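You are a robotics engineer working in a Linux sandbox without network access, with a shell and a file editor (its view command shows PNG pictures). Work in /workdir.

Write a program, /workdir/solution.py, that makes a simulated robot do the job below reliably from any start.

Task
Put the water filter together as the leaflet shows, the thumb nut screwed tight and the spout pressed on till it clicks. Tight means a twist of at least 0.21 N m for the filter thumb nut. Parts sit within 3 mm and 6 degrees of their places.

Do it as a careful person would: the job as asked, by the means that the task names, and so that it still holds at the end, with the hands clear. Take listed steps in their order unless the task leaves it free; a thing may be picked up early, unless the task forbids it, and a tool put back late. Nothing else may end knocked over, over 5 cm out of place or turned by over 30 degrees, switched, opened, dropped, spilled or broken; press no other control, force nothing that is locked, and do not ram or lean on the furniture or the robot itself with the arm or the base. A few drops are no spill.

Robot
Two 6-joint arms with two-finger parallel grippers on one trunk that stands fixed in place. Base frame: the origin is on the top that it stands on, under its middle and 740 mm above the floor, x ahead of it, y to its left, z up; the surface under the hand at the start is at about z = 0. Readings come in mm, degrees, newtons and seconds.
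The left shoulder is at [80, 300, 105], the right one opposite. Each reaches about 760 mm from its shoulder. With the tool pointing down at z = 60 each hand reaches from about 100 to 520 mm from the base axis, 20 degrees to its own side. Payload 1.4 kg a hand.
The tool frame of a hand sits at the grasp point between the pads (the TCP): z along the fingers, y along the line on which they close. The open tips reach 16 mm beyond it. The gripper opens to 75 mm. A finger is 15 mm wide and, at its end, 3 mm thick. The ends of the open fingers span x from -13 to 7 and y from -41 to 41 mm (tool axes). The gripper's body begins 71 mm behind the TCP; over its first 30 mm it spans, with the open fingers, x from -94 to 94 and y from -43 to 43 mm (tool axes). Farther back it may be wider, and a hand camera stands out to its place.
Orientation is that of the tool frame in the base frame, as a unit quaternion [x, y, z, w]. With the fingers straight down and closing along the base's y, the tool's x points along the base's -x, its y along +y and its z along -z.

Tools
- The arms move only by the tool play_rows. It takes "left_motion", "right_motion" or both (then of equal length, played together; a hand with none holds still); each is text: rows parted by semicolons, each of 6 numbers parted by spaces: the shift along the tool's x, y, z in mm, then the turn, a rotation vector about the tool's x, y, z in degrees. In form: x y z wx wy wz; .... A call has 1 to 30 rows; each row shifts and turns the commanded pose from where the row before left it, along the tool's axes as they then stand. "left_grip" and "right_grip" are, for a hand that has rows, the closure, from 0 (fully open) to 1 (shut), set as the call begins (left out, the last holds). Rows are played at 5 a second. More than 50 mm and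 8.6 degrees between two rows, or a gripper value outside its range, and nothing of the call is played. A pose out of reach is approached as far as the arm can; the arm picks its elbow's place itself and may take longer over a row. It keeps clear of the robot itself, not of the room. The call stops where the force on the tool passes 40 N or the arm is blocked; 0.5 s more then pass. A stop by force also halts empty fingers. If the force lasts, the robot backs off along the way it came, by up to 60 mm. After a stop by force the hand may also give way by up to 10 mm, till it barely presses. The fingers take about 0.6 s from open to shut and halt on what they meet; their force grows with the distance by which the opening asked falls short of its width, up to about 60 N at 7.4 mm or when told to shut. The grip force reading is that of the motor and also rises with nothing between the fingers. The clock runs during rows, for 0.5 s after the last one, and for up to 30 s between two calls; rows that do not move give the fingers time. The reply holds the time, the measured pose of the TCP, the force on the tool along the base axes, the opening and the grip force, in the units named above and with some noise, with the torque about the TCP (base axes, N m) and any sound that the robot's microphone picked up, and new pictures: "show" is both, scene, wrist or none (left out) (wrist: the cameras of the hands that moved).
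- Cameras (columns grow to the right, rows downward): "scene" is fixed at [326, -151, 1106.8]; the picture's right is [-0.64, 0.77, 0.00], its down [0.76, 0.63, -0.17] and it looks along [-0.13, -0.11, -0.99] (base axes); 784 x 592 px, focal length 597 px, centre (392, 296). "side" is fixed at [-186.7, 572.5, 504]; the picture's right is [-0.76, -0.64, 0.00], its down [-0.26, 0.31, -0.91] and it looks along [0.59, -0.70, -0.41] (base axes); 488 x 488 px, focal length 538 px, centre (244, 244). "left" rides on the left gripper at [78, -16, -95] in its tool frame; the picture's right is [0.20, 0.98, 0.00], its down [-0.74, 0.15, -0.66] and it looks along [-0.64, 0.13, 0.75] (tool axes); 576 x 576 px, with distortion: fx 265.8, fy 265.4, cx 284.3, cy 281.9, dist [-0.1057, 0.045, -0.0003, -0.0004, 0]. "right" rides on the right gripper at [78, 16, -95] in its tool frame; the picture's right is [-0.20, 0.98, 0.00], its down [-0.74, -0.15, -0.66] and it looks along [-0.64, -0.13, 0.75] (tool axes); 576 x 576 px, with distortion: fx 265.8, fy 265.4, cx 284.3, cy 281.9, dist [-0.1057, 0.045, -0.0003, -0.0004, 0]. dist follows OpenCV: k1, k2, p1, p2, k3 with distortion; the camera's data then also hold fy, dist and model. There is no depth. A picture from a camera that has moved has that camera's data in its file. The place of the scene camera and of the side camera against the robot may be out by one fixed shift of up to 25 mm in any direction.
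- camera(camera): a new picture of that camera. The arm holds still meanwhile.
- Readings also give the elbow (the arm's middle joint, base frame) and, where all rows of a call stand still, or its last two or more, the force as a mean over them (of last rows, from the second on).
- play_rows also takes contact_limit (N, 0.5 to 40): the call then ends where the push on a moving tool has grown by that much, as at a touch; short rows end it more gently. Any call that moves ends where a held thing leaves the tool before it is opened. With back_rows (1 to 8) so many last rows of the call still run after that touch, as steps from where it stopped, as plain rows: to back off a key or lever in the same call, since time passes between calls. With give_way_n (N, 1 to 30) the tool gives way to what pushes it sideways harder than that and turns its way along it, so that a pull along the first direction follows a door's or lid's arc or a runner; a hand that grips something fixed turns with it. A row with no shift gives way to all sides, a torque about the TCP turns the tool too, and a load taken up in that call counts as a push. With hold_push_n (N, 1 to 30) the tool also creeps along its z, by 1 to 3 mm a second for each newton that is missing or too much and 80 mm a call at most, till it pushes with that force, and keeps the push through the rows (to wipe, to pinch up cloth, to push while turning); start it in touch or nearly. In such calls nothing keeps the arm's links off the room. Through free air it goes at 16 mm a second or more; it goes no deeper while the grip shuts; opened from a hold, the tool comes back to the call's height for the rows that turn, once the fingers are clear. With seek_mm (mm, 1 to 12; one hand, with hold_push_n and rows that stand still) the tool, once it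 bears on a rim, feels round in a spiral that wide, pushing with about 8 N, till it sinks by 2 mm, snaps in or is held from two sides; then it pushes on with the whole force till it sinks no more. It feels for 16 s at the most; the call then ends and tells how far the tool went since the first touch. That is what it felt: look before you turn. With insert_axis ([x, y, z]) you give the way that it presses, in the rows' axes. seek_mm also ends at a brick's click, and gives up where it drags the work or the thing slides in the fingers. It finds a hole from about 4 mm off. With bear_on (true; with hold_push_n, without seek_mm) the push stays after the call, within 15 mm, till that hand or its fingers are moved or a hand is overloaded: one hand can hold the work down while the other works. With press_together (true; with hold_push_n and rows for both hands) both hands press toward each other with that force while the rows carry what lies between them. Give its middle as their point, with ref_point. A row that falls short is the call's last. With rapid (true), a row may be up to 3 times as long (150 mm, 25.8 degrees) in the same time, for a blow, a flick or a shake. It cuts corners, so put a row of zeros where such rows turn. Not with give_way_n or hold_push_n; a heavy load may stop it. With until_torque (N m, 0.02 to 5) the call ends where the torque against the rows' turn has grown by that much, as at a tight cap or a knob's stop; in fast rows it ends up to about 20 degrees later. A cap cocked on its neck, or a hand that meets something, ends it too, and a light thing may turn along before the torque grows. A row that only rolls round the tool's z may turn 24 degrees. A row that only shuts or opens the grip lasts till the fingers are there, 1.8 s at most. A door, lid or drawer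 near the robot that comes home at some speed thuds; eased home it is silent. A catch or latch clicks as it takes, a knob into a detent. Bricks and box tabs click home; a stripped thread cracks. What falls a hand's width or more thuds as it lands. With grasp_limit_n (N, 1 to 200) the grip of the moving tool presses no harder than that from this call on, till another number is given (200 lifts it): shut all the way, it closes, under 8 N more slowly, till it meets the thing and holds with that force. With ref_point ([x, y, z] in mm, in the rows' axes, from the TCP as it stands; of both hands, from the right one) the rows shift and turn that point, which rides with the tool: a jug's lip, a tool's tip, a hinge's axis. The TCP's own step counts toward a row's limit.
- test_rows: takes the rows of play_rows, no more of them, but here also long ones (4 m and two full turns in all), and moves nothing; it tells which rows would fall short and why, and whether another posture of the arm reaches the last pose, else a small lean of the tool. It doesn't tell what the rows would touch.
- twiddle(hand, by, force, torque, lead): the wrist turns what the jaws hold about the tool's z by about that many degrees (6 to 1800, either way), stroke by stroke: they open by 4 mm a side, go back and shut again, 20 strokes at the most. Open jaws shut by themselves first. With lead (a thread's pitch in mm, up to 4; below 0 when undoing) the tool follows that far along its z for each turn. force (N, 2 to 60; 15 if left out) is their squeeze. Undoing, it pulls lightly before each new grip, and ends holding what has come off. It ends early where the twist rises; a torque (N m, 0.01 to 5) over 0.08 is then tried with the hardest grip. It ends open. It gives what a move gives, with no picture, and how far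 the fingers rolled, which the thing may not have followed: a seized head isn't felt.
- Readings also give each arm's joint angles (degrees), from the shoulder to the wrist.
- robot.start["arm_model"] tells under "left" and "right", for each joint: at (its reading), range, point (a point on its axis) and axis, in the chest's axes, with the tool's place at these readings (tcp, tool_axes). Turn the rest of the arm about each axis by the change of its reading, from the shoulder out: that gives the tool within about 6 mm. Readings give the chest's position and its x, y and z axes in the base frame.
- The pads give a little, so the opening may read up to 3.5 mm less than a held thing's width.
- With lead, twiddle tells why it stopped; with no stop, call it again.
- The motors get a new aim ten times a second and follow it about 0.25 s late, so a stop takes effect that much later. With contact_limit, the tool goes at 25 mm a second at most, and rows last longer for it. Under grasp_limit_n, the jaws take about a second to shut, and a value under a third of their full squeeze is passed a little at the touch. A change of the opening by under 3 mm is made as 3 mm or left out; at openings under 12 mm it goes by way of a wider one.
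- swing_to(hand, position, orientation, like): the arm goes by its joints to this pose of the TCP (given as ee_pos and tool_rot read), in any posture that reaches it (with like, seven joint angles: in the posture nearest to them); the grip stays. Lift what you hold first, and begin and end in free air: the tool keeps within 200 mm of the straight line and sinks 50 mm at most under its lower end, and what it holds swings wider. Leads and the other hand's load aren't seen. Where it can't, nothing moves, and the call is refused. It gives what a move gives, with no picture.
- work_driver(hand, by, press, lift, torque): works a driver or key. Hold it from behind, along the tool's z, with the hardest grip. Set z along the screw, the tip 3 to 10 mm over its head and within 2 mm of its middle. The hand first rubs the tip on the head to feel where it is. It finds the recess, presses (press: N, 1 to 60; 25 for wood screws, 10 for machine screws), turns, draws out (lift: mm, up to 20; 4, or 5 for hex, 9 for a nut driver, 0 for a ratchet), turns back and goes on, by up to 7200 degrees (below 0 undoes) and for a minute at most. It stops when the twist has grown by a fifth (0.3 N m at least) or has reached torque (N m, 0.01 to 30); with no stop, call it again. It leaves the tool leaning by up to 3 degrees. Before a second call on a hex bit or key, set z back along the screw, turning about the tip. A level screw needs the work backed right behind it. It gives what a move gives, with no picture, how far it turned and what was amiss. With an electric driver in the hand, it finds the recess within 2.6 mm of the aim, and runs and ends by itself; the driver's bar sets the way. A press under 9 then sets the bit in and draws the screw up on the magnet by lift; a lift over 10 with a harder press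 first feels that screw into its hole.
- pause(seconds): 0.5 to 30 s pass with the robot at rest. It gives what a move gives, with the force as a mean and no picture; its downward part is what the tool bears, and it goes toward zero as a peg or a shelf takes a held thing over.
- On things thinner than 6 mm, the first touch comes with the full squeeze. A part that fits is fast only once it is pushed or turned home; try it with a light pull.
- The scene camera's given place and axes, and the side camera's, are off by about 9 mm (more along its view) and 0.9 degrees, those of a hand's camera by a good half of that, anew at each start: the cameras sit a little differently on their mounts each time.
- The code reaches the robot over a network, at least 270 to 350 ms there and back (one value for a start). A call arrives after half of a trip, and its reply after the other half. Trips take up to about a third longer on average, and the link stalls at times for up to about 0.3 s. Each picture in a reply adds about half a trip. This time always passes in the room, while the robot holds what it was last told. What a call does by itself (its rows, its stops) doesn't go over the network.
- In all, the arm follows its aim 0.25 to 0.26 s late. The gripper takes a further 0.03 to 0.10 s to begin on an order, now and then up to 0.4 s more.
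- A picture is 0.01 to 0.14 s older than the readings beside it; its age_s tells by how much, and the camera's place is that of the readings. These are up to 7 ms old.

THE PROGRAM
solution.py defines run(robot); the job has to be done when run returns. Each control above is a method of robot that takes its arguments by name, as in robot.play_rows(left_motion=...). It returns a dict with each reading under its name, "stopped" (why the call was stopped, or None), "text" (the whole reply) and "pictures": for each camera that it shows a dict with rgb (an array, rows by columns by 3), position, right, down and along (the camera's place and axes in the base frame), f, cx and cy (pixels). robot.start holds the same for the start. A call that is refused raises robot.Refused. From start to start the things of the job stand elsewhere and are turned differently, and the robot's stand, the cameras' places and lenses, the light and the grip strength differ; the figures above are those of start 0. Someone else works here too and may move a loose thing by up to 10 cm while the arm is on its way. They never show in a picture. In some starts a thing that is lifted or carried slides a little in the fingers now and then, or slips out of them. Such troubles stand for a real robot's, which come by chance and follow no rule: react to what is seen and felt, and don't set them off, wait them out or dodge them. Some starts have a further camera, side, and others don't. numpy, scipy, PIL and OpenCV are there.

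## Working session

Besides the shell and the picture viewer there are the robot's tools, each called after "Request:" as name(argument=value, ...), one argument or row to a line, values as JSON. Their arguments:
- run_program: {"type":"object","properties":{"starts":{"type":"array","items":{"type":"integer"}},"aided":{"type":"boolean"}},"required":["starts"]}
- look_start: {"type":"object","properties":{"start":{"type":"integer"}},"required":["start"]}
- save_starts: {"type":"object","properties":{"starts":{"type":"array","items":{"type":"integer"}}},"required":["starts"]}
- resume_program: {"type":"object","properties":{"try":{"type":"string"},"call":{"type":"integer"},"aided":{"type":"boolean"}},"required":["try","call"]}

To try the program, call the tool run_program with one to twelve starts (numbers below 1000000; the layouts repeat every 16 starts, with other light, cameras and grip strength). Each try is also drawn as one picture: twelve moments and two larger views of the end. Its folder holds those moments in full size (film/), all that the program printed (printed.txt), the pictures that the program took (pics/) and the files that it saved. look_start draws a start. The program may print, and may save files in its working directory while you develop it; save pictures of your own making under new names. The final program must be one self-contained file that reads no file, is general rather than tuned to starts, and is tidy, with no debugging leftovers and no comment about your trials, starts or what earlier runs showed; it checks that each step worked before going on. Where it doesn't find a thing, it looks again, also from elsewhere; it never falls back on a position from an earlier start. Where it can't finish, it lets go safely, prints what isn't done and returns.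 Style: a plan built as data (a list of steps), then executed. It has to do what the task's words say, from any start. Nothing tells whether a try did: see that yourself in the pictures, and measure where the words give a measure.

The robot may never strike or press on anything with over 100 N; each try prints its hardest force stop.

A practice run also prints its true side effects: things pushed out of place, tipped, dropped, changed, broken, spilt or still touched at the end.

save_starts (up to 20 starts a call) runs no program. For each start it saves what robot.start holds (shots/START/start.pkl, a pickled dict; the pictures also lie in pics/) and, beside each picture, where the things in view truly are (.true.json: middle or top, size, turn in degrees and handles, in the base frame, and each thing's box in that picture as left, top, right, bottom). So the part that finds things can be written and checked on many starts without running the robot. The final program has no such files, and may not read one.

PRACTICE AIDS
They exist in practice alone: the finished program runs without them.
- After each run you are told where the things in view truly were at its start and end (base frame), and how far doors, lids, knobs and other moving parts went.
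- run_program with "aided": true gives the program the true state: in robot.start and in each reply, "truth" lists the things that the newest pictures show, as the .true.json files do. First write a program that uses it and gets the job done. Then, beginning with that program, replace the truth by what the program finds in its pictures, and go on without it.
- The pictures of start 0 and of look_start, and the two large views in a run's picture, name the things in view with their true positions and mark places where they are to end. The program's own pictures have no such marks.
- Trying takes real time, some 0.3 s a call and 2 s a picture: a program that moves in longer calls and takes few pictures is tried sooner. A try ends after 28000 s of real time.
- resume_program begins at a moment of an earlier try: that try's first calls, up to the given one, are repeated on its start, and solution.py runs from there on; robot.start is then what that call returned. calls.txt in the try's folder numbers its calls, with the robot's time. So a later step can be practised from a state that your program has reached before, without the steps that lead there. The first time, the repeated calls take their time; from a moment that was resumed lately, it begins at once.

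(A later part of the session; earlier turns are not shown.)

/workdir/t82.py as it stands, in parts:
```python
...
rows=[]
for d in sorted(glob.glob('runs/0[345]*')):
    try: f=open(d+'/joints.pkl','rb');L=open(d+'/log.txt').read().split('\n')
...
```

Request:
run_program(
  starts=[181,190,191,192,193,195,196,197],
)

```text
start 181: the program ran to its end; ended at 1039 s after 401 calls; force stops 0; side effects: none; picture: runs/062_start181/film.png
truly, at the start (base frame, mm): filter base middle [300.0, -262.0, 82.0], turned -20.0 degrees; seal ring middle [192.0, 183.0, 15.0], turned -82.0 degrees; strainer disc middle [210.0, -422.0, 17.0], turned -90.0 degrees; carbon cartridge middle [330.0, -490.0, 21.0], turned -90.0 degrees; strainer disc middle [210.0, -490.0, 17.0], turned -90.0 degrees; resin cartridge middle [330.0, -558.0, 21.0], turned -90.0 degrees; strainer disc middle [210.0, -558.0, 17.0], turned -90.0 degrees; mineral cartridge middle [330.0, -422.0, 21.0], turned -90.0 degrees; filter sleeve middle [351.0, 204.0, 64.0], turned -82.0 degrees; filter lid middle [274.0, 139.0, 14.0], turned -82.0 degrees; filter thumb nut middle [207.0, 74.0, 16.0], turned -82.0 degrees; filter spout middle [344.0, 88.0, 66.0], turned -172.0 degrees; small washing tub middle [265.0, -730.0, 45.0], turned -90.0 degrees; small yellow t-shirt middle [276.0, -738.0, 36.0], its own corners (two of the hem, then the upper outer ends) [[251.0, -786.0, 5.0], [259.0, -718.0, 5.0], [244.0, -654.0, 5.0], [317.0, -783.0, 5.0]], the middle of its top edge [294.0, -678.0, 40.0], 19% lying open; cartridge tray middle [280.0, -490.0, 9.0], turned -90.0 degrees; housing tray middle [274.0, 139.0, 10.0], turned -82.0 degrees
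truly, at the end (base frame, mm): filter base middle [300.0, -262.0, 82.0], turned -20.0 degrees; seal ring middle [280.0, -255.0, 24.0], turned -136.0 degrees; strainer disc middle [281.0, -256.0, 26.0], turned -16.0 degrees; carbon cartridge middle [280.0, -256.0, 44.0], turned -45.0 degrees; strainer disc middle [281.0, -256.0, 62.0], turned -27.0 degrees; resin cartridge middle [281.0, -256.0, 81.0], turned -35.0 degrees; strainer disc middle [280.0, -256.0, 99.0], turned -13.0 degrees; mineral cartridge middle [280.0, -256.0, 118.0], turned -53.0 degrees; filter sleeve middle [281.0, -255.0, 84.0], turned -138.0 degrees; filter lid middle [281.0, -255.0, 144.0], turned -129.0 degrees; filter thumb nut middle [281.0, -255.0, 162.0], turned 160.0 degrees; filter spout middle [365.0, -286.0, 86.0], turned -20.0 degrees; cartridge tray middle [280.0, -490.0, 9.0], turned -90.0 degrees; housing tray middle [274.0, 139.0, 10.0], turned -82.0 degrees; small washing tub middle [265.0, -730.0, 45.0], turned -90.0 degrees; small yellow t-shirt middle [276.0, -738.0, 36.0], its own corners (two of the hem, then the upper outer ends) [[251.0, -786.0, 5.0], [259.0, -718.0, 5.0], [244.0, -654.0, 5.0], [317.0, -783.0, 5.0]], the middle of its top edge [294.0, -678.0, 40.0], 19% lying open
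The thumb nut is tight: 0.35 N m.
DONE t 1039

start 190: the program ran to its end; ended at 1078 s after 402 calls; force stops 0; side effects: none; picture: runs/062_start190/film.png
truly, at the start (base frame, mm): filter base middle [286.0, -193.0, 82.0], turned -2.0 degrees; seal ring middle [154.0, 161.0, 15.0], turned -95.0 degrees; strainer disc middle [210.0, -422.0, 17.0], turned -90.0 degrees; carbon cartridge middle [330.0, -490.0, 21.0], turned -90.0 degrees; strainer disc middle [210.0, -490.0, 17.0], turned -90.0 degrees; resin cartridge middle [330.0, -558.0, 21.0], turned -90.0 degrees; strainer disc middle [210.0, -558.0, 17.0], turned -90.0 degrees; mineral cartridge middle [330.0, -422.0, 21.0], turned -90.0 degrees; filter sleeve middle [313.0, 148.0, 64.0], turned -95.0 degrees; filter lid middle [224.0, 100.0, 14.0], turned -95.0 degrees; filter thumb nut middle [144.0, 52.0, 16.0], turned -95.0 degrees; filter spout middle [281.0, 35.0, 66.0], turned 175.0 degrees; cartridge tray middle [280.0, -490.0, 9.0], turned -90.0 degrees; small washing tub middle [265.0, -730.0, 45.0], turned -90.0 degrees; small yellow t-shirt middle [276.0, -738.0, 36.0], its own corners (two of the hem, then the upper outer ends) [[251.0, -786.0, 5.0], [259.0, -718.0, 5.0], [244.0, -654.0, 5.0], [317.0, -783.0, 5.0]], the middle of its top edge [294.0, -678.0, 40.0], 19% lying open; housing tray middle [224.0, 100.0, 10.0], turned -95.0 degrees
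truly, at the end (base frame, mm): filter base middle [285.0, -193.0, 82.0], turned -1.0 degrees; seal ring middle [266.0, -192.0, 24.0], turned -157.0 degrees; strainer disc middle [266.0, -193.0, 26.0], turned -1.0 degrees; carbon cartridge middle [266.0, -193.0, 44.0], turned -22.0 degrees; strainer disc middle [265.0, -192.0, 62.0], turned -13.0 degrees; resin cartridge middle [266.0, -192.0, 81.0], turned -21.0 degrees; strainer disc middle [266.0, -192.0, 99.0], turned 0.0 degrees; mineral cartridge middle [265.0, -193.0, 118.0], turned -46.0 degrees; filter sleeve middle [265.0, -192.0, 84.0], turned -128.0 degrees; filter lid middle [266.0, -193.0, 144.0], turned -141.0 degrees; filter thumb nut middle [265.0, -193.0, 162.0], turned 153.0 degrees; filter spout middle [355.0, -195.0, 86.0], turned -2.0 degrees; cartridge tray middle [280.0, -490.0, 9.0], turned -90.0 degrees; small washing tub middle [265.0, -730.0, 45.0], turned -90.0 degrees; small yellow t-shirt middle [276.0, -738.0, 36.0], its own corners (two of the hem, then the upper outer ends) [[251.0, -786.0, 5.0], [259.0, -718.0, 5.0], [244.0, -654.0, 5.0], [317.0, -783.0, 5.0]], the middle of its top edge [294.0, -678.0, 40.0], 19% lying open; housing tray middle [224.0, 100.0, 10.0], turned -95.0 degrees
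  ! 343 play_rows ["row 1 (row 1: the arm can't take that pose from this posture; short by 0.0 mm and 3.0 degrees)"]
The thumb nut is tight: 0.33 N m.
DONE t 1078

start 191: the program ran to its end; ended at 1159 s after 430 calls; force stops 0; side effects: none; picture: runs/062_start191/film.png
truly, at the start (base frame, mm): filter base middle [356.0, 71.0, 82.0], turned 15.0 degrees; seal ring middle [191.0, 411.0, 15.0], turned -90.0 degrees; strainer disc middle [260.0, -172.0, 17.0], turned -90.0 degrees; carbon cartridge middle [380.0, -240.0, 21.0], turned -90.0 degrees; strainer disc middle [260.0, -240.0, 17.0], turned -90.0 degrees; resin cartridge middle [380.0, -308.0, 21.0], turned -90.0 degrees; strainer disc middle [260.0, -308.0, 17.0], turned -90.0 degrees; mineral cartridge middle [380.0, -172.0, 21.0], turned -90.0 degrees; filter sleeve middle [351.0, 411.0, 64.0], turned -90.0 degrees; filter lid middle [267.0, 356.0, 14.0], turned -90.0 degrees; filter thumb nut middle [192.0, 301.0, 16.0], turned -90.0 degrees; filter spout middle [329.0, 296.0, 66.0], turned -180.0 degrees; cartridge tray middle [330.0, -240.0, 9.0], turned -90.0 degrees; housing tray middle [267.0, 356.0, 10.0], turned -90.0 degrees; small yellow t-shirt middle [326.0, -488.0, 36.0], its own corners (two of the hem, then the upper outer ends) [[301.0, -536.0, 5.0], [309.0, -468.0, 5.0], [294.0, -404.0, 5.0], [367.0, -533.0, 5.0]], the middle of its top edge [344.0, -428.0, 40.0], 19% lying open; small washing tub middle [315.0, -480.0, 45.0], turned -90.0 degrees
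truly, at the end (base frame, mm): filter base middle [356.0, 71.0, 82.0], turned 15.0 degrees; seal ring middle [337.0, 65.0, 24.0], turned 99.0 degrees; strainer disc middle [337.0, 66.0, 26.0], turned -63.0 degrees; carbon cartridge middle [337.0, 66.0, 44.0], turned -48.0 degrees; strainer disc middle [336.0, 65.0, 62.0], turned -60.0 degrees; resin cartridge middle [337.0, 65.0, 81.0], turned -35.0 degrees; strainer disc middle [337.0, 65.0, 99.0], turned 5.0 degrees; mineral cartridge middle [336.0, 65.0, 118.0], turned -76.0 degrees; filter sleeve middle [337.0, 66.0, 84.0], turned -153.0 degrees; filter lid middle [337.0, 66.0, 144.0], turned 166.0 degrees; filter thumb nut middle [337.0, 66.0, 162.0], turned 131.0 degrees; filter spout middle [423.0, 88.0, 86.0], turned 13.0 degrees; housing tray middle [267.0, 356.0, 10.0], turned -90.0 degrees; small yellow t-shirt middle [326.0, -488.0, 36.0], its own corners (two of the hem, then the upper outer ends) [[301.0, -536.0, 5.0], [309.0, -468.0, 5.0], [294.0, -404.0, 5.0], [367.0, -533.0, 5.0]], the middle of its top edge [344.0, -428.0, 40.0], 19% lying open; small washing tub middle [315.0, -480.0, 45.0], turned -90.0 degrees; cartridge tray middle [330.0, -240.0, 9.0], turned -90.0 degrees
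The thumb nut is tight: 0.37 N m.
press the spout on: the spout does not show where it was
press the spout on: the spout does not show where it was
DONE t 1159

start 192: the program ran to its end; ended at 1069 s after 416 calls; force stops 0; side effects: none; picture: runs/062_start192/film.png
truly, at the start (base frame, mm): filter base middle [348.0, -243.0, 82.0], turned -57.0 degrees; seal ring middle [220.0, 124.0, 15.0], turned -89.0 degrees; strainer disc middle [260.0, -472.0, 17.0], turned -90.0 degrees; carbon cartridge middle [380.0, -540.0, 21.0], turned -90.0 degrees; strainer disc middle [260.0, -540.0, 17.0], turned -90.0 degrees; resin cartridge middle [380.0, -608.0, 21.0], turned -90.0 degrees; strainer disc middle [260.0, -608.0, 17.0], turned -90.0 degrees; mineral cartridge middle [380.0, -472.0, 21.0], turned -90.0 degrees; filter sleeve middle [380.0, 127.0, 64.0], turned -89.0 degrees; filter lid middle [296.0, 70.0, 14.0], turned -89.0 degrees; filter thumb nut middle [222.0, 14.0, 16.0], turned -89.0 degrees; filter spout middle [360.0, 12.0, 66.0], turned -179.0 degrees; cartridge tray middle [330.0, -540.0, 9.0], turned -90.0 degrees; small washing tub middle [315.0, -780.0, 45.0], turned -90.0 degrees; small yellow t-shirt middle [326.0, -788.0, 36.0], its own corners (two of the hem, then the upper outer ends) [[301.0, -836.0, 5.0], [309.0, -768.0, 5.0], [294.0, -704.0, 5.0], [367.0, -833.0, 5.0]], the middle of its top edge [344.0, -728.0, 40.0], 19% lying open; housing tray middle [296.0, 70.0, 10.0], turned -89.0 degrees
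truly, at the end (base frame, mm): filter base middle [348.0, -243.0, 82.0], turned -58.0 degrees; seal ring middle [337.0, -226.0, 24.0], turned -147.0 degrees; strainer disc middle [337.0, -226.0, 26.0], turned -31.0 degrees; carbon cartridge middle [337.0, -226.0, 44.0], turned -34.0 degrees; strainer disc middle [337.0, -226.0, 62.0], turned -24.0 degrees; resin cartridge middle [337.0, -227.0, 81.0], turned -32.0 degrees; strainer disc middle [336.0, -226.0, 99.0], turned -19.0 degrees; mineral cartridge middle [337.0, -226.0, 118.0], turned -44.0 degrees; filter sleeve middle [338.0, -227.0, 84.0], turned -138.0 degrees; filter lid middle [337.0, -226.0, 144.0], turned -126.0 degrees; filter thumb nut middle [337.0, -226.0, 162.0], turned 175.0 degrees; filter spout middle [385.0, -301.0, 86.0], turned -57.0 degrees; cartridge tray middle [330.0, -540.0, 9.0], turned -90.0 degrees; housing tray middle [296.0, 71.0, 10.0], turned -89.0 degrees; small washing tub middle [315.0, -780.0, 45.0], turned -90.0 degrees; small yellow t-shirt middle [326.0, -788.0, 36.0], its own corners (two of the hem, then the upper outer ends) [[301.0, -836.0, 5.0], [309.0, -768.0, 5.0], [294.0, -704.0, 5.0], [367.0, -833.0, 5.0]], the middle of its top edge [344.0, -728.0, 40.0], 19% lying open
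The thumb nut is tight: 0.32 N m.
DONE t 1069

start 193: the program ran to its end; ended at 1033 s after 399 calls; force stops 0; side effects: none; picture: runs/062_start193/film.png
truly, at the start (base frame, mm): filter base middle [333.0, -204.0, 82.0], turned 96.0 degrees; seal ring middle [234.0, 175.0, 15.0], turned -82.0 degrees; strainer disc middle [260.0, -422.0, 17.0], turned -90.0 degrees; carbon cartridge middle [380.0, -490.0, 21.0], turned -90.0 degrees; strainer disc middle [260.0, -490.0, 17.0], turned -90.0 degrees; resin cartridge middle [380.0, -558.0, 21.0], turned -90.0 degrees; strainer disc middle [260.0, -558.0, 17.0], turned -90.0 degrees; mineral cartridge middle [380.0, -422.0, 21.0], turned -90.0 degrees; filter sleeve middle [392.0, 197.0, 64.0], turned -82.0 degrees; filter lid middle [315.0, 131.0, 14.0], turned -82.0 degrees; filter thumb nut middle [249.0, 66.0, 16.0], turned -82.0 degrees; filter spout middle [385.0, 80.0, 66.0], turned -172.0 degrees; small washing tub middle [315.0, -730.0, 45.0], turned -90.0 degrees; small yellow t-shirt middle [326.0, -738.0, 36.0], its own corners (two of the hem, then the upper outer ends) [[301.0, -786.0, 5.0], [309.0, -718.0, 5.0], [294.0, -654.0, 5.0], [367.0, -783.0, 5.0]], the middle of its top edge [344.0, -678.0, 40.0], 19% lying open; housing tray middle [315.0, 131.0, 10.0], turned -82.0 degrees; cartridge tray middle [330.0, -490.0, 9.0], turned -90.0 degrees
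truly, at the end (base frame, mm): filter base middle [334.0, -204.0, 82.0], turned 95.0 degrees; seal ring middle [336.0, -224.0, 24.0], turned -134.0 degrees; strainer disc middle [336.0, -224.0, 26.0], turned -42.0 degrees; carbon cartridge middle [336.0, -224.0, 44.0], turned -41.0 degrees; strainer disc middle [336.0, -224.0, 62.0], turned -31.0 degrees; resin cartridge middle [336.0, -224.0, 81.0], turned -28.0 degrees; strainer disc middle [336.0, -224.0, 99.0], turned -22.0 degrees; mineral cartridge middle [336.0, -225.0, 118.0], turned -52.0 degrees; filter sleeve middle [337.0, -224.0, 84.0], turned -125.0 degrees; filter lid middle [336.0, -223.0, 144.0], turned -124.0 degrees; filter thumb nut middle [336.0, -224.0, 162.0], turned 175.0 degrees; filter spout middle [327.0, -135.0, 86.0], turned 96.0 degrees; cartridge tray middle [330.0, -490.0, 9.0], turned -90.0 degrees; housing tray middle [315.0, 131.0, 10.0], turned -82.0 degrees; small washing tub middle [315.0, -730.0, 45.0], turned -90.0 degrees; small yellow t-shirt middle [326.0, -738.0, 36.0], its own corners (two of the hem, then the upper outer ends) [[301.0, -786.0, 5.0], [309.0, -718.0, 5.0], [294.0, -654.0, 5.0], [367.0, -783.0, 5.0]], the middle of its top edge [344.0, -678.0, 40.0], 19% lying open
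The thumb nut is tight: 0.31 N m.
DONE t 1033

start 195: the program ran to its end; ended at 1092 s after 413 calls; force stops 0; side effects: none; picture: runs/062_start195/film.png
truly, at the start (base frame, mm): filter base middle [326.0, 80.0, 82.0], turned 178.0 degrees; seal ring middle [206.0, 420.0, 15.0], turned -76.0 degrees; strainer disc middle [260.0, -172.0, 17.0], turned -90.0 degrees; carbon cartridge middle [380.0, -240.0, 21.0], turned -90.0 degrees; strainer disc middle [260.0, -240.0, 17.0], turned -90.0 degrees; resin cartridge middle [380.0, -308.0, 21.0], turned -90.0 degrees; strainer disc middle [260.0, -308.0, 17.0], turned -90.0 degrees; mineral cartridge middle [380.0, -172.0, 21.0], turned -90.0 degrees; filter sleeve middle [361.0, 457.0, 64.0], turned -76.0 degrees; filter lid middle [291.0, 384.0, 14.0], turned -76.0 degrees; filter thumb nut middle [231.0, 313.0, 16.0], turned -76.0 degrees; filter spout middle [366.0, 340.0, 66.0], turned -166.0 degrees; cartridge tray middle [330.0, -240.0, 9.0], turned -90.0 degrees; housing tray middle [291.0, 384.0, 10.0], turned -76.0 degrees; filter leaflet middle [569.0, 158.0, 133.0], turned -90.0 degrees; small yellow t-shirt middle [326.0, -488.0, 36.0], its own corners (two of the hem, then the upper outer ends) [[301.0, -536.0, 5.0], [309.0, -468.0, 5.0], [294.0, -404.0, 5.0], [367.0, -533.0, 5.0]], the middle of its top edge [344.0, -428.0, 40.0], 19% lying open
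truly, at the end (base frame, mm): filter base middle [328.0, 82.0, 82.0], turned 175.0 degrees; seal ring middle [348.0, 80.0, 24.0], turned -121.0 degrees; strainer disc middle [349.0, 80.0, 26.0], turned -63.0 degrees; carbon cartridge middle [348.0, 80.0, 44.0], turned -53.0 degrees; strainer disc middle [348.0, 80.0, 62.0], turned -55.0 degrees; resin cartridge middle [348.0, 81.0, 81.0], turned -39.0 degrees; strainer disc middle [348.0, 81.0, 99.0], turned -8.0 degrees; mineral cartridge middle [348.0, 80.0, 118.0], turned -74.0 degrees; filter sleeve middle [347.0, 81.0, 84.0], turned -147.0 degrees; filter lid middle [348.0, 81.0, 144.0], turned -99.0 degrees; filter thumb nut middle [348.0, 81.0, 162.0], turned 158.0 degrees; filter spout middle [259.0, 87.0, 86.0], turned 178.0 degrees; housing tray middle [291.0, 384.0, 10.0], turned -77.0 degrees; small yellow t-shirt middle [326.0, -488.0, 36.0], its own corners (two of the hem, then the upper outer ends) [[301.0, -536.0, 5.0], [309.0, -468.0, 5.0], [294.0, -404.0, 5.0], [367.0, -533.0, 5.0]], the middle of its top edge [344.0, -428.0, 40.0], 19% lying open; small washing tub middle [315.0, -480.0, 45.0], turned -90.0 degrees; cartridge tray middle [327.0, -241.0, 9.0], turned -89.0 degrees
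The thumb nut is tight: 0.31 N m.
set the spout on its nipple: the spout has missed its pin
DONE t 1092

start 196: the program ran to its end; ended at 1136 s after 428 calls; force stops 0; side effects: none; picture: runs/062_start196/film.png
truly, at the start (base frame, mm): filter base middle [285.0, -258.0, 82.0], turned -4.0 degrees; seal ring middle [138.0, 109.0, 15.0], turned -73.0 degrees; strainer disc middle [210.0, -472.0, 17.0], turned -90.0 degrees; carbon cartridge middle [330.0, -540.0, 21.0], turned -90.0 degrees; strainer disc middle [210.0, -540.0, 17.0], turned -90.0 degrees; resin cartridge middle [330.0, -608.0, 21.0], turned -90.0 degrees; strainer disc middle [210.0, -608.0, 17.0], turned -90.0 degrees; mineral cartridge middle [330.0, -472.0, 21.0], turned -90.0 degrees; filter sleeve middle [291.0, 156.0, 64.0], turned -73.0 degrees; filter lid middle [225.0, 79.0, 14.0], turned -73.0 degrees; filter thumb nut middle [170.0, 4.0, 16.0], turned -73.0 degrees; filter spout middle [303.0, 40.0, 66.0], turned -163.0 degrees; filter leaflet middle [535.0, -339.0, 133.0], turned -88.0 degrees; housing tray middle [225.0, 79.0, 10.0], turned -73.0 degrees; cartridge tray middle [280.0, -540.0, 9.0], turned -90.0 degrees
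truly, at the end (base frame, mm): filter base middle [284.0, -258.0, 82.0], turned -4.0 degrees; seal ring middle [264.0, -257.0, 24.0], turned -162.0 degrees; strainer disc middle [265.0, -256.0, 26.0], turned -34.0 degrees; carbon cartridge middle [264.0, -256.0, 44.0], turned -34.0 degrees; strainer disc middle [265.0, -256.0, 62.0], turned -17.0 degrees; resin cartridge middle [265.0, -256.0, 81.0], turned -25.0 degrees; strainer disc middle [265.0, -256.0, 99.0], turned -12.0 degrees; mineral cartridge middle [265.0, -256.0, 118.0], turned -46.0 degrees; filter sleeve middle [264.0, -256.0, 84.0], turned -123.0 degrees; filter lid middle [265.0, -256.0, 144.0], turned -133.0 degrees; filter thumb nut middle [265.0, -256.0, 162.0], turned 180.0 degrees; filter spout middle [354.0, -263.0, 86.0], turned -5.0 degrees; cartridge tray middle [281.0, -539.0, 9.0], turned -90.0 degrees; small washing tub middle [265.0, -780.0, 45.0], turned -90.0 degrees; housing tray middle [225.0, 79.0, 10.0], turned -73.0 degrees; small yellow t-shirt middle [276.0, -788.0, 36.0], its own corners (two of the hem, then the upper outer ends) [[251.0, -836.0, 5.0], [259.0, -768.0, 5.0], [244.0, -704.0, 5.0], [317.0, -833.0, 5.0]], the middle of its top edge [294.0, -728.0, 40.0], 19% lying open
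The thumb nut is tight: 0.32 N m.
DONE t 1136

start 197: the program ran to its end; ended at 1137 s after 439 calls; force stops 0; side effects: none; picture: runs/062_start197/film.png
truly, at the start (base frame, mm): filter base middle [300.0, -262.0, 82.0], turned -20.0 degrees; seal ring middle [192.0, 183.0, 15.0], turned -82.0 degrees; strainer disc middle [210.0, -422.0, 17.0], turned -90.0 degrees; carbon cartridge middle [330.0, -490.0, 21.0], turned -90.0 degrees; strainer disc middle [210.0, -490.0, 17.0], turned -90.0 degrees; resin cartridge middle [330.0, -558.0, 21.0], turned -90.0 degrees; strainer disc middle [210.0, -558.0, 17.0], turned -90.0 degrees; mineral cartridge middle [330.0, -422.0, 21.0], turned -90.0 degrees; filter sleeve middle [351.0, 204.0, 64.0], turned -82.0 degrees; filter lid middle [274.0, 139.0, 14.0], turned -82.0 degrees; filter thumb nut middle [207.0, 74.0, 16.0], turned -82.0 degrees; filter spout middle [344.0, 88.0, 66.0], turned -172.0 degrees; small washing tub middle [265.0, -730.0, 45.0], turned -90.0 degrees; small yellow t-shirt middle [276.0, -738.0, 36.0], its own corners (two of the hem, then the upper outer ends) [[251.0, -786.0, 5.0], [259.0, -718.0, 5.0], [244.0, -654.0, 5.0], [317.0, -783.0, 5.0]], the middle of its top edge [294.0, -678.0, 40.0], 19% lying open; cartridge tray middle [280.0, -490.0, 9.0], turned -90.0 degrees; housing tray middle [274.0, 139.0, 10.0], turned -82.0 degrees
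truly, at the end (base frame, mm): filter base middle [300.0, -263.0, 82.0], turned -21.0 degrees; seal ring middle [281.0, -256.0, 24.0], turned -139.0 degrees; strainer disc middle [282.0, -256.0, 26.0], turned -22.0 degrees; carbon cartridge middle [281.0, -256.0, 44.0], turned -41.0 degrees; strainer disc middle [281.0, -256.0, 62.0], turned -26.0 degrees; resin cartridge middle [281.0, -256.0, 81.0], turned -135.0 degrees; strainer disc middle [281.0, -256.0, 99.0], turned -18.0 degrees; mineral cartridge middle [280.0, -256.0, 118.0], turned -54.0 degrees; filter sleeve middle [281.0, -255.0, 84.0], turned -141.0 degrees; filter lid middle [281.0, -256.0, 144.0], turned -154.0 degrees; filter thumb nut middle [281.0, -256.0, 162.0], turned 160.0 degrees; filter spout middle [365.0, -287.0, 86.0], turned -19.0 degrees; cartridge tray middle [282.0, -489.0, 9.0], turned -90.0 degrees; housing tray middle [274.0, 139.0, 10.0], turned -82.0 degrees; small washing tub middle [265.0, -730.0, 45.0], turned -90.0 degrees; small yellow t-shirt middle [276.0, -738.0, 36.0], its own corners (two of the hem, then the upper outer ends) [[251.0, -786.0, 5.0], [259.0, -718.0, 5.0], [244.0, -654.0, 5.0], [317.0, -783.0, 5.0]], the middle of its top edge [294.0, -678.0, 40.0], 19% lying open
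  ! 110 play_rows ['stopped in row 6 (right hand): the held thing left the tool; the commanded pose is now the measured one']
fit the resin cartridge: the right arm was stopped (stopped in row 6 (right hand): the held thing left the tool; the commanded pose is now the measured one)
  ! 125 play_rows ['stopped in row 10 (right hand): the held thing left the tool; the commanded pose is now the measured one', 'thud']
fit the resin cartridge: the right arm was stopped (stopped in row 10 (right hand): the held thing left the tool; the commanded pose is now the measured one)
The thumb nut is tight: 0.33 N m.
DONE t 1137
```

```bash
cd /workdir; sort -k2 -n -r /tmp/mem.log | head -3; sed "s#runs/0\[345\]\*#runs/062*#" t82.py > /tmp/t82b.py; python3 /tmp/t82b.py | head -8; sed -n '/== step 13/,$p' runs/062_start191/log.txt | cut -c1-200
```

```text
04:31:31 3412 572 576:python3.13 557:python3.13 536:python3.13 459:python3.13 358:python3.13 329:python3.13 
04:31:36 3245 739 576:python3.13 558:python3.13 536:python3.13 459:python3.13 329:python3.13 238:python3.13 
04:31:41 3226 757 558:python3.13 557:python3.13 545:python3.13 536:python3.13 329:python3.13 238:python3.13 
runs/062_start192 378 38.4 [-0.1 -4.2  6.1 -4.1  0.   0. ]
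runs/062_start193 352 40.5 [ 0.1 -1.2  1.9 -0.9 -0.1 -3.3]
runs/062_start195 360 38.8 [-0.  -5.2  7.4 -5.6  0.   0.1]
1 0 8 | 2 0 8 | 3 0 8 | 4 0 8 | 5 0 8 | 6 0 8 | 7 0 8 | 8 0 8 | 9 0 8 | 10 2 8 | 13 3 8 | 
tight roll 0 0.5 4 20
tight roll 0.5 1.5 0 3
tight roll 1.5 3 0 0
tight roll 3 5 1 1
== step 13 set the spout on its nipple call 344 t 929 cpu 62
   look 100 c346 l g0.00 jump [-0.1  0.1 -0.2  0.   0.1 -0.1] tr9 sp8
   look 101 c349 l g0.00 jump [ 0.4  0.6  0.1  0.2 -0.1 -0.1] tr7 ba9 re9 di9 RI5 CA5 sl7 sp8
   choose spout [-62.5   5.9 -62.5   5.4 -62.5   4.7 -62.5   3.8 -17.1 -17.1 -20.3 -17.1 -24.5 -17.1 -29.4 -17.1]
   look 102 c351 l g0.00 jump [-0.2 -0.2 -0.2 -0.   0.1 -0. ] tr10 ba8 sp8
   look 103 c353 l g0.00 jump [ 0.  -0.1  0.1 -0.  -0.   0. ] tr10 ba8 sp8
   at [-0.9  0.4 -1.2  0.4 -0.3 -0.8]
   gap 7.0
   look 104 c357 l g0.00 jump [ 0.  -0.2  0.2 -0.  -0.   0. ] tr10 ba8 sp9
   in hand [-0.2 -0.5 -1.2 -0.1  0.8 -0.9] [-3.2  1.1]
   look 105 c359 l g0.00 jump [-0.1  1.   0.1  0.  -0.   0.1] ba7 re6 li5 di8 DI1 di9 RI5 mi9 CA4 nu7 sl7 sp7
   slid? False 0.69 -> 0.50 [ 8.9 -0.5 22.4  0.3 -0.   0.1]
   to 47.0 c360 [51.2 50.3 46.8] sd [0.6 0.4 0.6] tilt [ 0.1 -0.3] F [ 2.7 -0.3  2.1]
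   look 106 c361 l g0.00 jump [-0.  -0.1 -0.  -0.  -0.  -0. ] ba7 re6 li4 di7 DI1 di8 RI4 mi9 CA5 nu7 sl6 sp7
   to 30.0 c362 [51.1 49.9 28.2] sd [0.6 0.4 0.6] tilt [ 0.5 -0.2] F [3.2 0.3 2. ]
   look 107 c363 l g0.00 jump [ 0.2 -0.  -0.1 -0.  -0.  -0. ] ba7 re6 LI4 di8 DI0 di8 RI5 mi7 CA4 nu6 sl5 sp9
   look 108 c366 l g0.00 jump [-0.2 -0.1 -0.  -0.   0.  -0. ] ba8 re7 LI4 di6 di8 RI2 mi7 ca6 nu8 sl5 sp9
   seat True 0.88 [-0.2  0.  26.8]
saved p13 at call 366
== step 14 press the spout on call 366 t 994 cpu 66
   spout yaw 101.6 left 0.3 -1.5 180.0 18.000000000000007
   look 109 c368 l g0.00 jump [-0.3  0.2 -0.3  0.1  0.1 -0. ] ba7 re6 li6 di7 DI1 di8 RI4 MI7 ca5 nu8 sl6 sp8
   look 110 c370 l g0.00 jump [ 0.1 -0.  -0.5  0.1  0.  -0. ] ba8 re7 li7 di7 DI1 di8 RI5 mi8 CA5 nu7 sl7 sp8
   at [ 0.  -1.   1.   1.   1.4 -0.5]
   gap 7.0
   look 111 c373 l g0.00 jump [ 0.3  0.3  0.3  0.  -0.   0. ] ba7 re6 li5 di9 DI1 di8 RI5 mi8 ca5 nu8 sl6 sp8
   look 112 c375 l g0.00 jump [ 0.1 -0.1  0.1 -0.  -0.  -0. ] ba8 re8 li7 di8 DI5 di8 RI5 mi7 CA5 nu8 sl6 sp8
   turned [ 0.1  0.8 27.4] 71.1 [-0.1 -0.5] [-7.1  2.7 -3.8]
   turned [ 0.1  0.8 27.4] 71.1 [-0.1 -0.5] [-7.1  2.7 -3.8]
   look 113 c378 l g0.00 jump [ 0.3 -0.2  0.  -0.  -0.  -0. ] ba7 re7 li7 di7 DI1 di8 RI5 mi7 CA5 nu8 sl6 sp8
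   seat True 0.78 [-0.2  0.2 26.7]
   spout yaw 70.7 right 1.0 -2.728985230039026 0.0 25.999999999999996
   look 114 c382 r g0.00 jump [ 1.1 -1.   0.  -0.  -0.1 -0.1] li8 mi8 nu8 sp8
   look 115 c384 r g0.00 jump [ 0.3 -0.2 -0.  -0.  -0.1 -0. ] ba9 re7 li8 di9 di10 mi8 CA5 nu6 sl4 sp7
   at [-4.5 -4.2 -4.8  1.4  0.1 -4.1]
   gap 7.0
   look 116 c389 r g0.00 jump [ 0.1 -0.3 -0.3 -0.1 -0.1  0. ] tr8 ba8 re7 li7 di8 DI3 di9 RI5 mi8 ca6 nu7 sl5 sp7
   slid? True 0.65 -> 0.78 [ 0.7  0.4 -3.4 -0.2  1.4  0.1]
   look 117 c391 r g0.00 jump [-0.1  0.3  0.5  0.1  0.   0. ] ba8 RE3 li6 mi8 SL3
   slid? False 0.00 -> 0.00 [-2.1 -0.  -4.   0.  -0.  -0. ]
   turned [-0.7 -0.5 26.5] 0.0 [-0.  -0.1] [-4.6 -7.7 -4.9]
   turned [-0.7 -0.5 26.5] 0.0 [-0.  -0.1] [-4.6 -7.7 -4.9]
   look 118 c394 r g0.00 jump [ 0.5  0.   0.1  0.  -0.2 -0. ] li7 nu6 sp8
   seat True 0.85 [-0.1 -0.1 26.5]
   spout yaw -1.0 left 1.0 5.0 0.0 11.999999999999988
   look 119 c398 l g0.00 jump [-0.1  0.3 -0.2  0.1  0.  -0. ] tr10 li10 NU4 sp6
   look 120 c400 l g0.00 jump [ 0.1 -0.   0.1 -0.1  0.   0. ] tr10 li6 NU4 SP5
press the spout on: the spout does not show where it was
   look 121 c405 l g0.00 jump [ 0.2  0.2  0.2 -0.   0.   0.1] ba9 re7 li8 di7 di8 di8 RI5 mi7 ca7 nu8 sl10 sp8
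   spout yaw -0.5 left 1.0 1.0 0.0 11.999999999999988
   look 122 c407 l g0.00 jump [-0.1 -0.1  0.5 -0.   0.1 -0.1] tr9 li10 nu5 sp7
   look 123 c409 l g0.00 jump [-0.  -0.2  0.  -0.1  0.  -0. ] tr9 li8 NU5 SP5
press the spout on: the spout does not show where it was
   look 124 c414 l g0.00 jump [ 0.3  0.2  0.2 -0.  -0.1  0.1] ba8 re7 li8 di7 di8 di9 RI4 mi7 ca6 nu8 sl9 sp8
   spout yaw -0.6 left 1.0 1.0 0.0 11.999999999999988
   look 125 c416 l g0.00 jump [-0.2  0.  -0.2  0.1  0.1 -0.1] tr9 li10 nu4 sp6
   look 126 c418 l g0.00 jump [-0.  -0.2 -0.4 -0.   0.1  0. ] tr10 li6 nu7 SP5
   at [ 0.2 -0.5  0.3  0.6  1.2  0.1]
   gap 7.0
   look 127 c422 l g0.00 jump [-0.3 -0.4  0.4 -0.1 -0.  -0.1] tr10 li8 NU4
   slid? False 0.00 -> 0.00 [ 2.4  0.  11.8  0.  -0.   0. ]
   turned [-0.2 -0.6 27.3] -0.7 [-0.6 -0.2] [ 1.2 -1.1  0.6]
   turned [-0.2 -0.6 27.3] -0.7 [-0.6 -0.2] [ 1.2 -1.1  0.6]
   press 8.0 [ 1.8 -0.9  6.7] [-0. -0.  0.] [-0.6 -0.2 26.4] 
   press 13.0 [ 2.6 -1.5 12.2] [-0.  -0.1  0. ] [-0.4 -0.4 25.5] 
  ! 425 play_rows ['snap']
   press 18.0 [ 3.3 -1.2 18. ] [-0.2 -0.4  0.1] [-0.6  0.2 24.4] snap
   look 128 c429 l g0.00 jump [ 0.2 -0.1 -0.1  0.  -0.  -0. ] tr9 li9 nu7 sp8
   seat True 0.77 [ 0.   0.  26.1]
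   spout True [ 0.   0.  26.1] -1.5946709543780146
saved p14 at call 429
== step 15 take the hands clear call 429 t 1154 cpu 75
saved p15 at call 430
DONE t 1159
```

```bash
cd /workdir && sed -n '/== step 13/,/== step 14/p' runs/062_start195/log.txt | cut -c1-200
```

```text
== step 13 set the spout on its nipple call 341 t 917 cpu 60
   look 99 c344 l g0.00 jump [ 0.5  0.2  0.4 -0.  -0.1  0.1] tr10 sp8
   look 100 c347 l g0.00 jump [-0.   0.5 -0.   0.1  0.  -0.1] ba8 tr9 re9 di8 di7 mi9 ca7 nu6 li9 sl8 sp8
   choose spout [-56.5   7.5 -57.2   6.5 -58.    5.5 -58.7   4.5 -22.8 -16.9 -28.2 -17.  -33.9 -17.  -40.  -17. ]
   look 101 c349 l g0.00 jump [ 0.1 -0.5 -0.2 -0.2  0.   0.1] tr10 sp8
   look 102 c351 l g0.00 jump [-0.1  0.5  0.2  0.  -0.   0.1] tr10 sp9
   at [-0.7 -0.3 -0.7 -0.   0.4  0.2]
   gap 6.8
   look 103 c355 l g0.00 jump [ 0.2  0.1  0.3  0.  -0.1  0. ] tr10 sp9
   in hand [-1.   0.1 -0.6  0.2 -0.1  0.7] [0.9 0.4]
   look 104 c357 l g0.00 jump [-0.2  0.  -0.   0.1  0.  -0.1] tr9 ba5 tr10 re9 mi8 CA6 sl7 sp8
   to 47.0 c358 [-51.3 -50.3  45.9] sd [0.4 0.5 0.6] tilt [ 2.6 -0. ] F [-2.3 -0.6 -0.7]
   look 105 c359 l g0.00 jump [-0.3 -0.1 -0.2  0.   0.  -0.1] tr10 ba6 tr10 re10 CA6 RI5 sp9
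   to 30.0 c360 [-54.  -50.7  38.8] sd [0.7 0.5 0.7] tilt [-0.7 -0.1] F [ 3.  -1.7  7.5]
   to 44.65721883642294 c361 [-52.  -50.5  45.6] sd [0.7 0.5 0.7] tilt [-2.2 -0.1] F [3.3 0.5 0.7]
   look 106 c362 l g0.00 jump [-0.  -0.2 -0.1 -0.   0.  -0. ] tr10 ba6 tr10 re9 mi9 CA6 sl7 sp9
   to 30.0 c363 [-50.8 -50.4  38.6] sd [0.4 0.5 0.6] tilt [-0.9 -0.2] F [-5.4 -0.2  5.1]
   to 44.49231111960465 c364 [-52.  -51.1  44.2] sd [0.5 0.6 0.6] tilt [-1.5 -0.1] F [ 1.8  0.1 -1.4]
   look 107 c365 l g0.00 jump [ 0.1 -0.2  0.5 -0.1 -0.1 -0. ] tr10 ba6 tr9 re9 CA6 sl7 sp8
   to 30.0 c366 [-50.7 -49.3  39.4] sd [0.5 0.5 0.6] tilt [ 0.2 -0.4] F [-5.  -0.7  6.4]
   to 45.27303118402997 c367 [-51.5 -49.7  46.1] sd [0.5 0.5 0.6] tilt [-0.7 -0.5] F [ 0.6 -0.7 -1.8]
   look 108 c368 l g0.00 jump [-0.   0.1 -0.1  0.   0.   0. ] tr9 ba6 tr10 re9 CA6 sp9
   to 30.0 c369 [-56.  -50.7  38.7] sd [0.5 0.5 0.6] tilt [-0.1  0. ] F [1.1 0.5 8.9]
   to 44.541744792951135 c370 [-52.4 -50.2  43.1] sd [0.6 0.5 0.6] tilt [-1.4 -0. ] F [ 2.2 -0.3 -0.7]
   look 109 c371 l g0.00 jump [-0.3  0.2 -0.2  0.1  0.1 -0. ] tr10 ba6 tr10 re9 CA6 sp8
   to 30.0 c372 [-51.7 -49.9  38.7] sd [0.5 0.5 0.6] tilt [-0.5  0.1] F [-5.  -0.2  4.1]
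   to 44.550897385813975 c373 [-52.6 -50.4  42.3] sd [0.5 0.6 0.6] tilt [-0.9  0.2] F [ 2.4 -0.1 -2.2]
   look 110 c374 l g0.00 jump [ 0.3  0.1  0.1  0.  -0.1  0.1] tr9 ba6 tr10 re9 CA6 sl7 sp9
   to 30.0 c375 [-51.  -50.5  38.8] sd [0.4 0.5 0.6] tilt [0.  0.4] F [-5.2  0.3  5.6]
   to 44.757421787097236 c376 [-52.3 -49.8  44.1] sd [0.5 0.5 0.6] tilt [-0.6  0.2] F [ 2.1  0.2 -0.4]
   look 111 c377 l g0.00 jump [-0.1 -0.1 -0.1  0.   0.  -0. ] tr10 ba6 tr10 re10 CA6 sp9
   to 30.0 c378 [-48.5 -47.8  38.6] sd [0.5 0.5 0.6] tilt [ 0.6 -0.4] F [-4.5 -0.4  5. ]
   to 44.558393523113885 c379 [-53.1 -50.3  45.9] sd [0.6 0.5 0.6] tilt [-0.2  0.3] F [ 2.7  0.9 -0.3]
   look 112 c380 l g0.00 jump [-0.1 -0.1  0.1 -0.   0.  -0. ] tr9 ba6 tr10 re9 CA6 sl8 sp9
   to 30.0 c381 [-54.2 -52.9  38.7] sd [0.6 0.5 0.6] tilt [0.1 1.3] F [ 2.1 -0.1 10.2]
   look 113 c382 l g0.00 jump [ 0.1  0.   0.3  0.  -0.  -0.1] tr9 ba7 tr10 re10 CA6 sp9
set the spout on its nipple: the spout has missed its pin
   look 114 c386 l g0.00 jump [-0.3  0.2 -0.6  0.1  0.1 -0. ] tr9 ba6 tr10 re9 mi8 CA7 RI3 sl6 sp8
   to 47.0 c387 [-50.5 -51.4  47.2] sd [0.4 0.5 0.6] tilt [2.1 0.1] F [-1.6  0.3 -1.1]
   look 115 c388 l g0.00 jump [-0.  -0.4  0.  -0.1  0.  -0. ] tr9 ba7 tr10 re9 mi8 CA6 RI5 sl7 sp9
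   to 30.0 c389 [-53.2 -50.1  30.2] sd [0.7 0.5 0.6] tilt [ 0.6 -0.1] F [ 4.3 -0.6  2.1]
   look 116 c390 l g0.00 jump [ 0.2  0.1  0.2  0.1 -0.1  0.1] tr9 ba6 tr10 re10 CA6 RI6 sp9
   to 30.0 c391 [-52.6 -49.8  30.4] sd [0.4 0.5 0.6] tilt [ 0.2 -0.1] F [-1.   0.7  0.2]
   look 117 c394 l g0.00 jump [-0.3  0.3  0.   0.   0.1  0.1] tr10 ba7 tr10 re9 di8 di10 mi9 CA5 nu7 ri6 li7 sl7 sp6
   seat True 0.65 [ 0.1 -0.6 26.9]
saved p13 at call 394
== step 14 press the spout on call 394 t 1051 cpu 68
```

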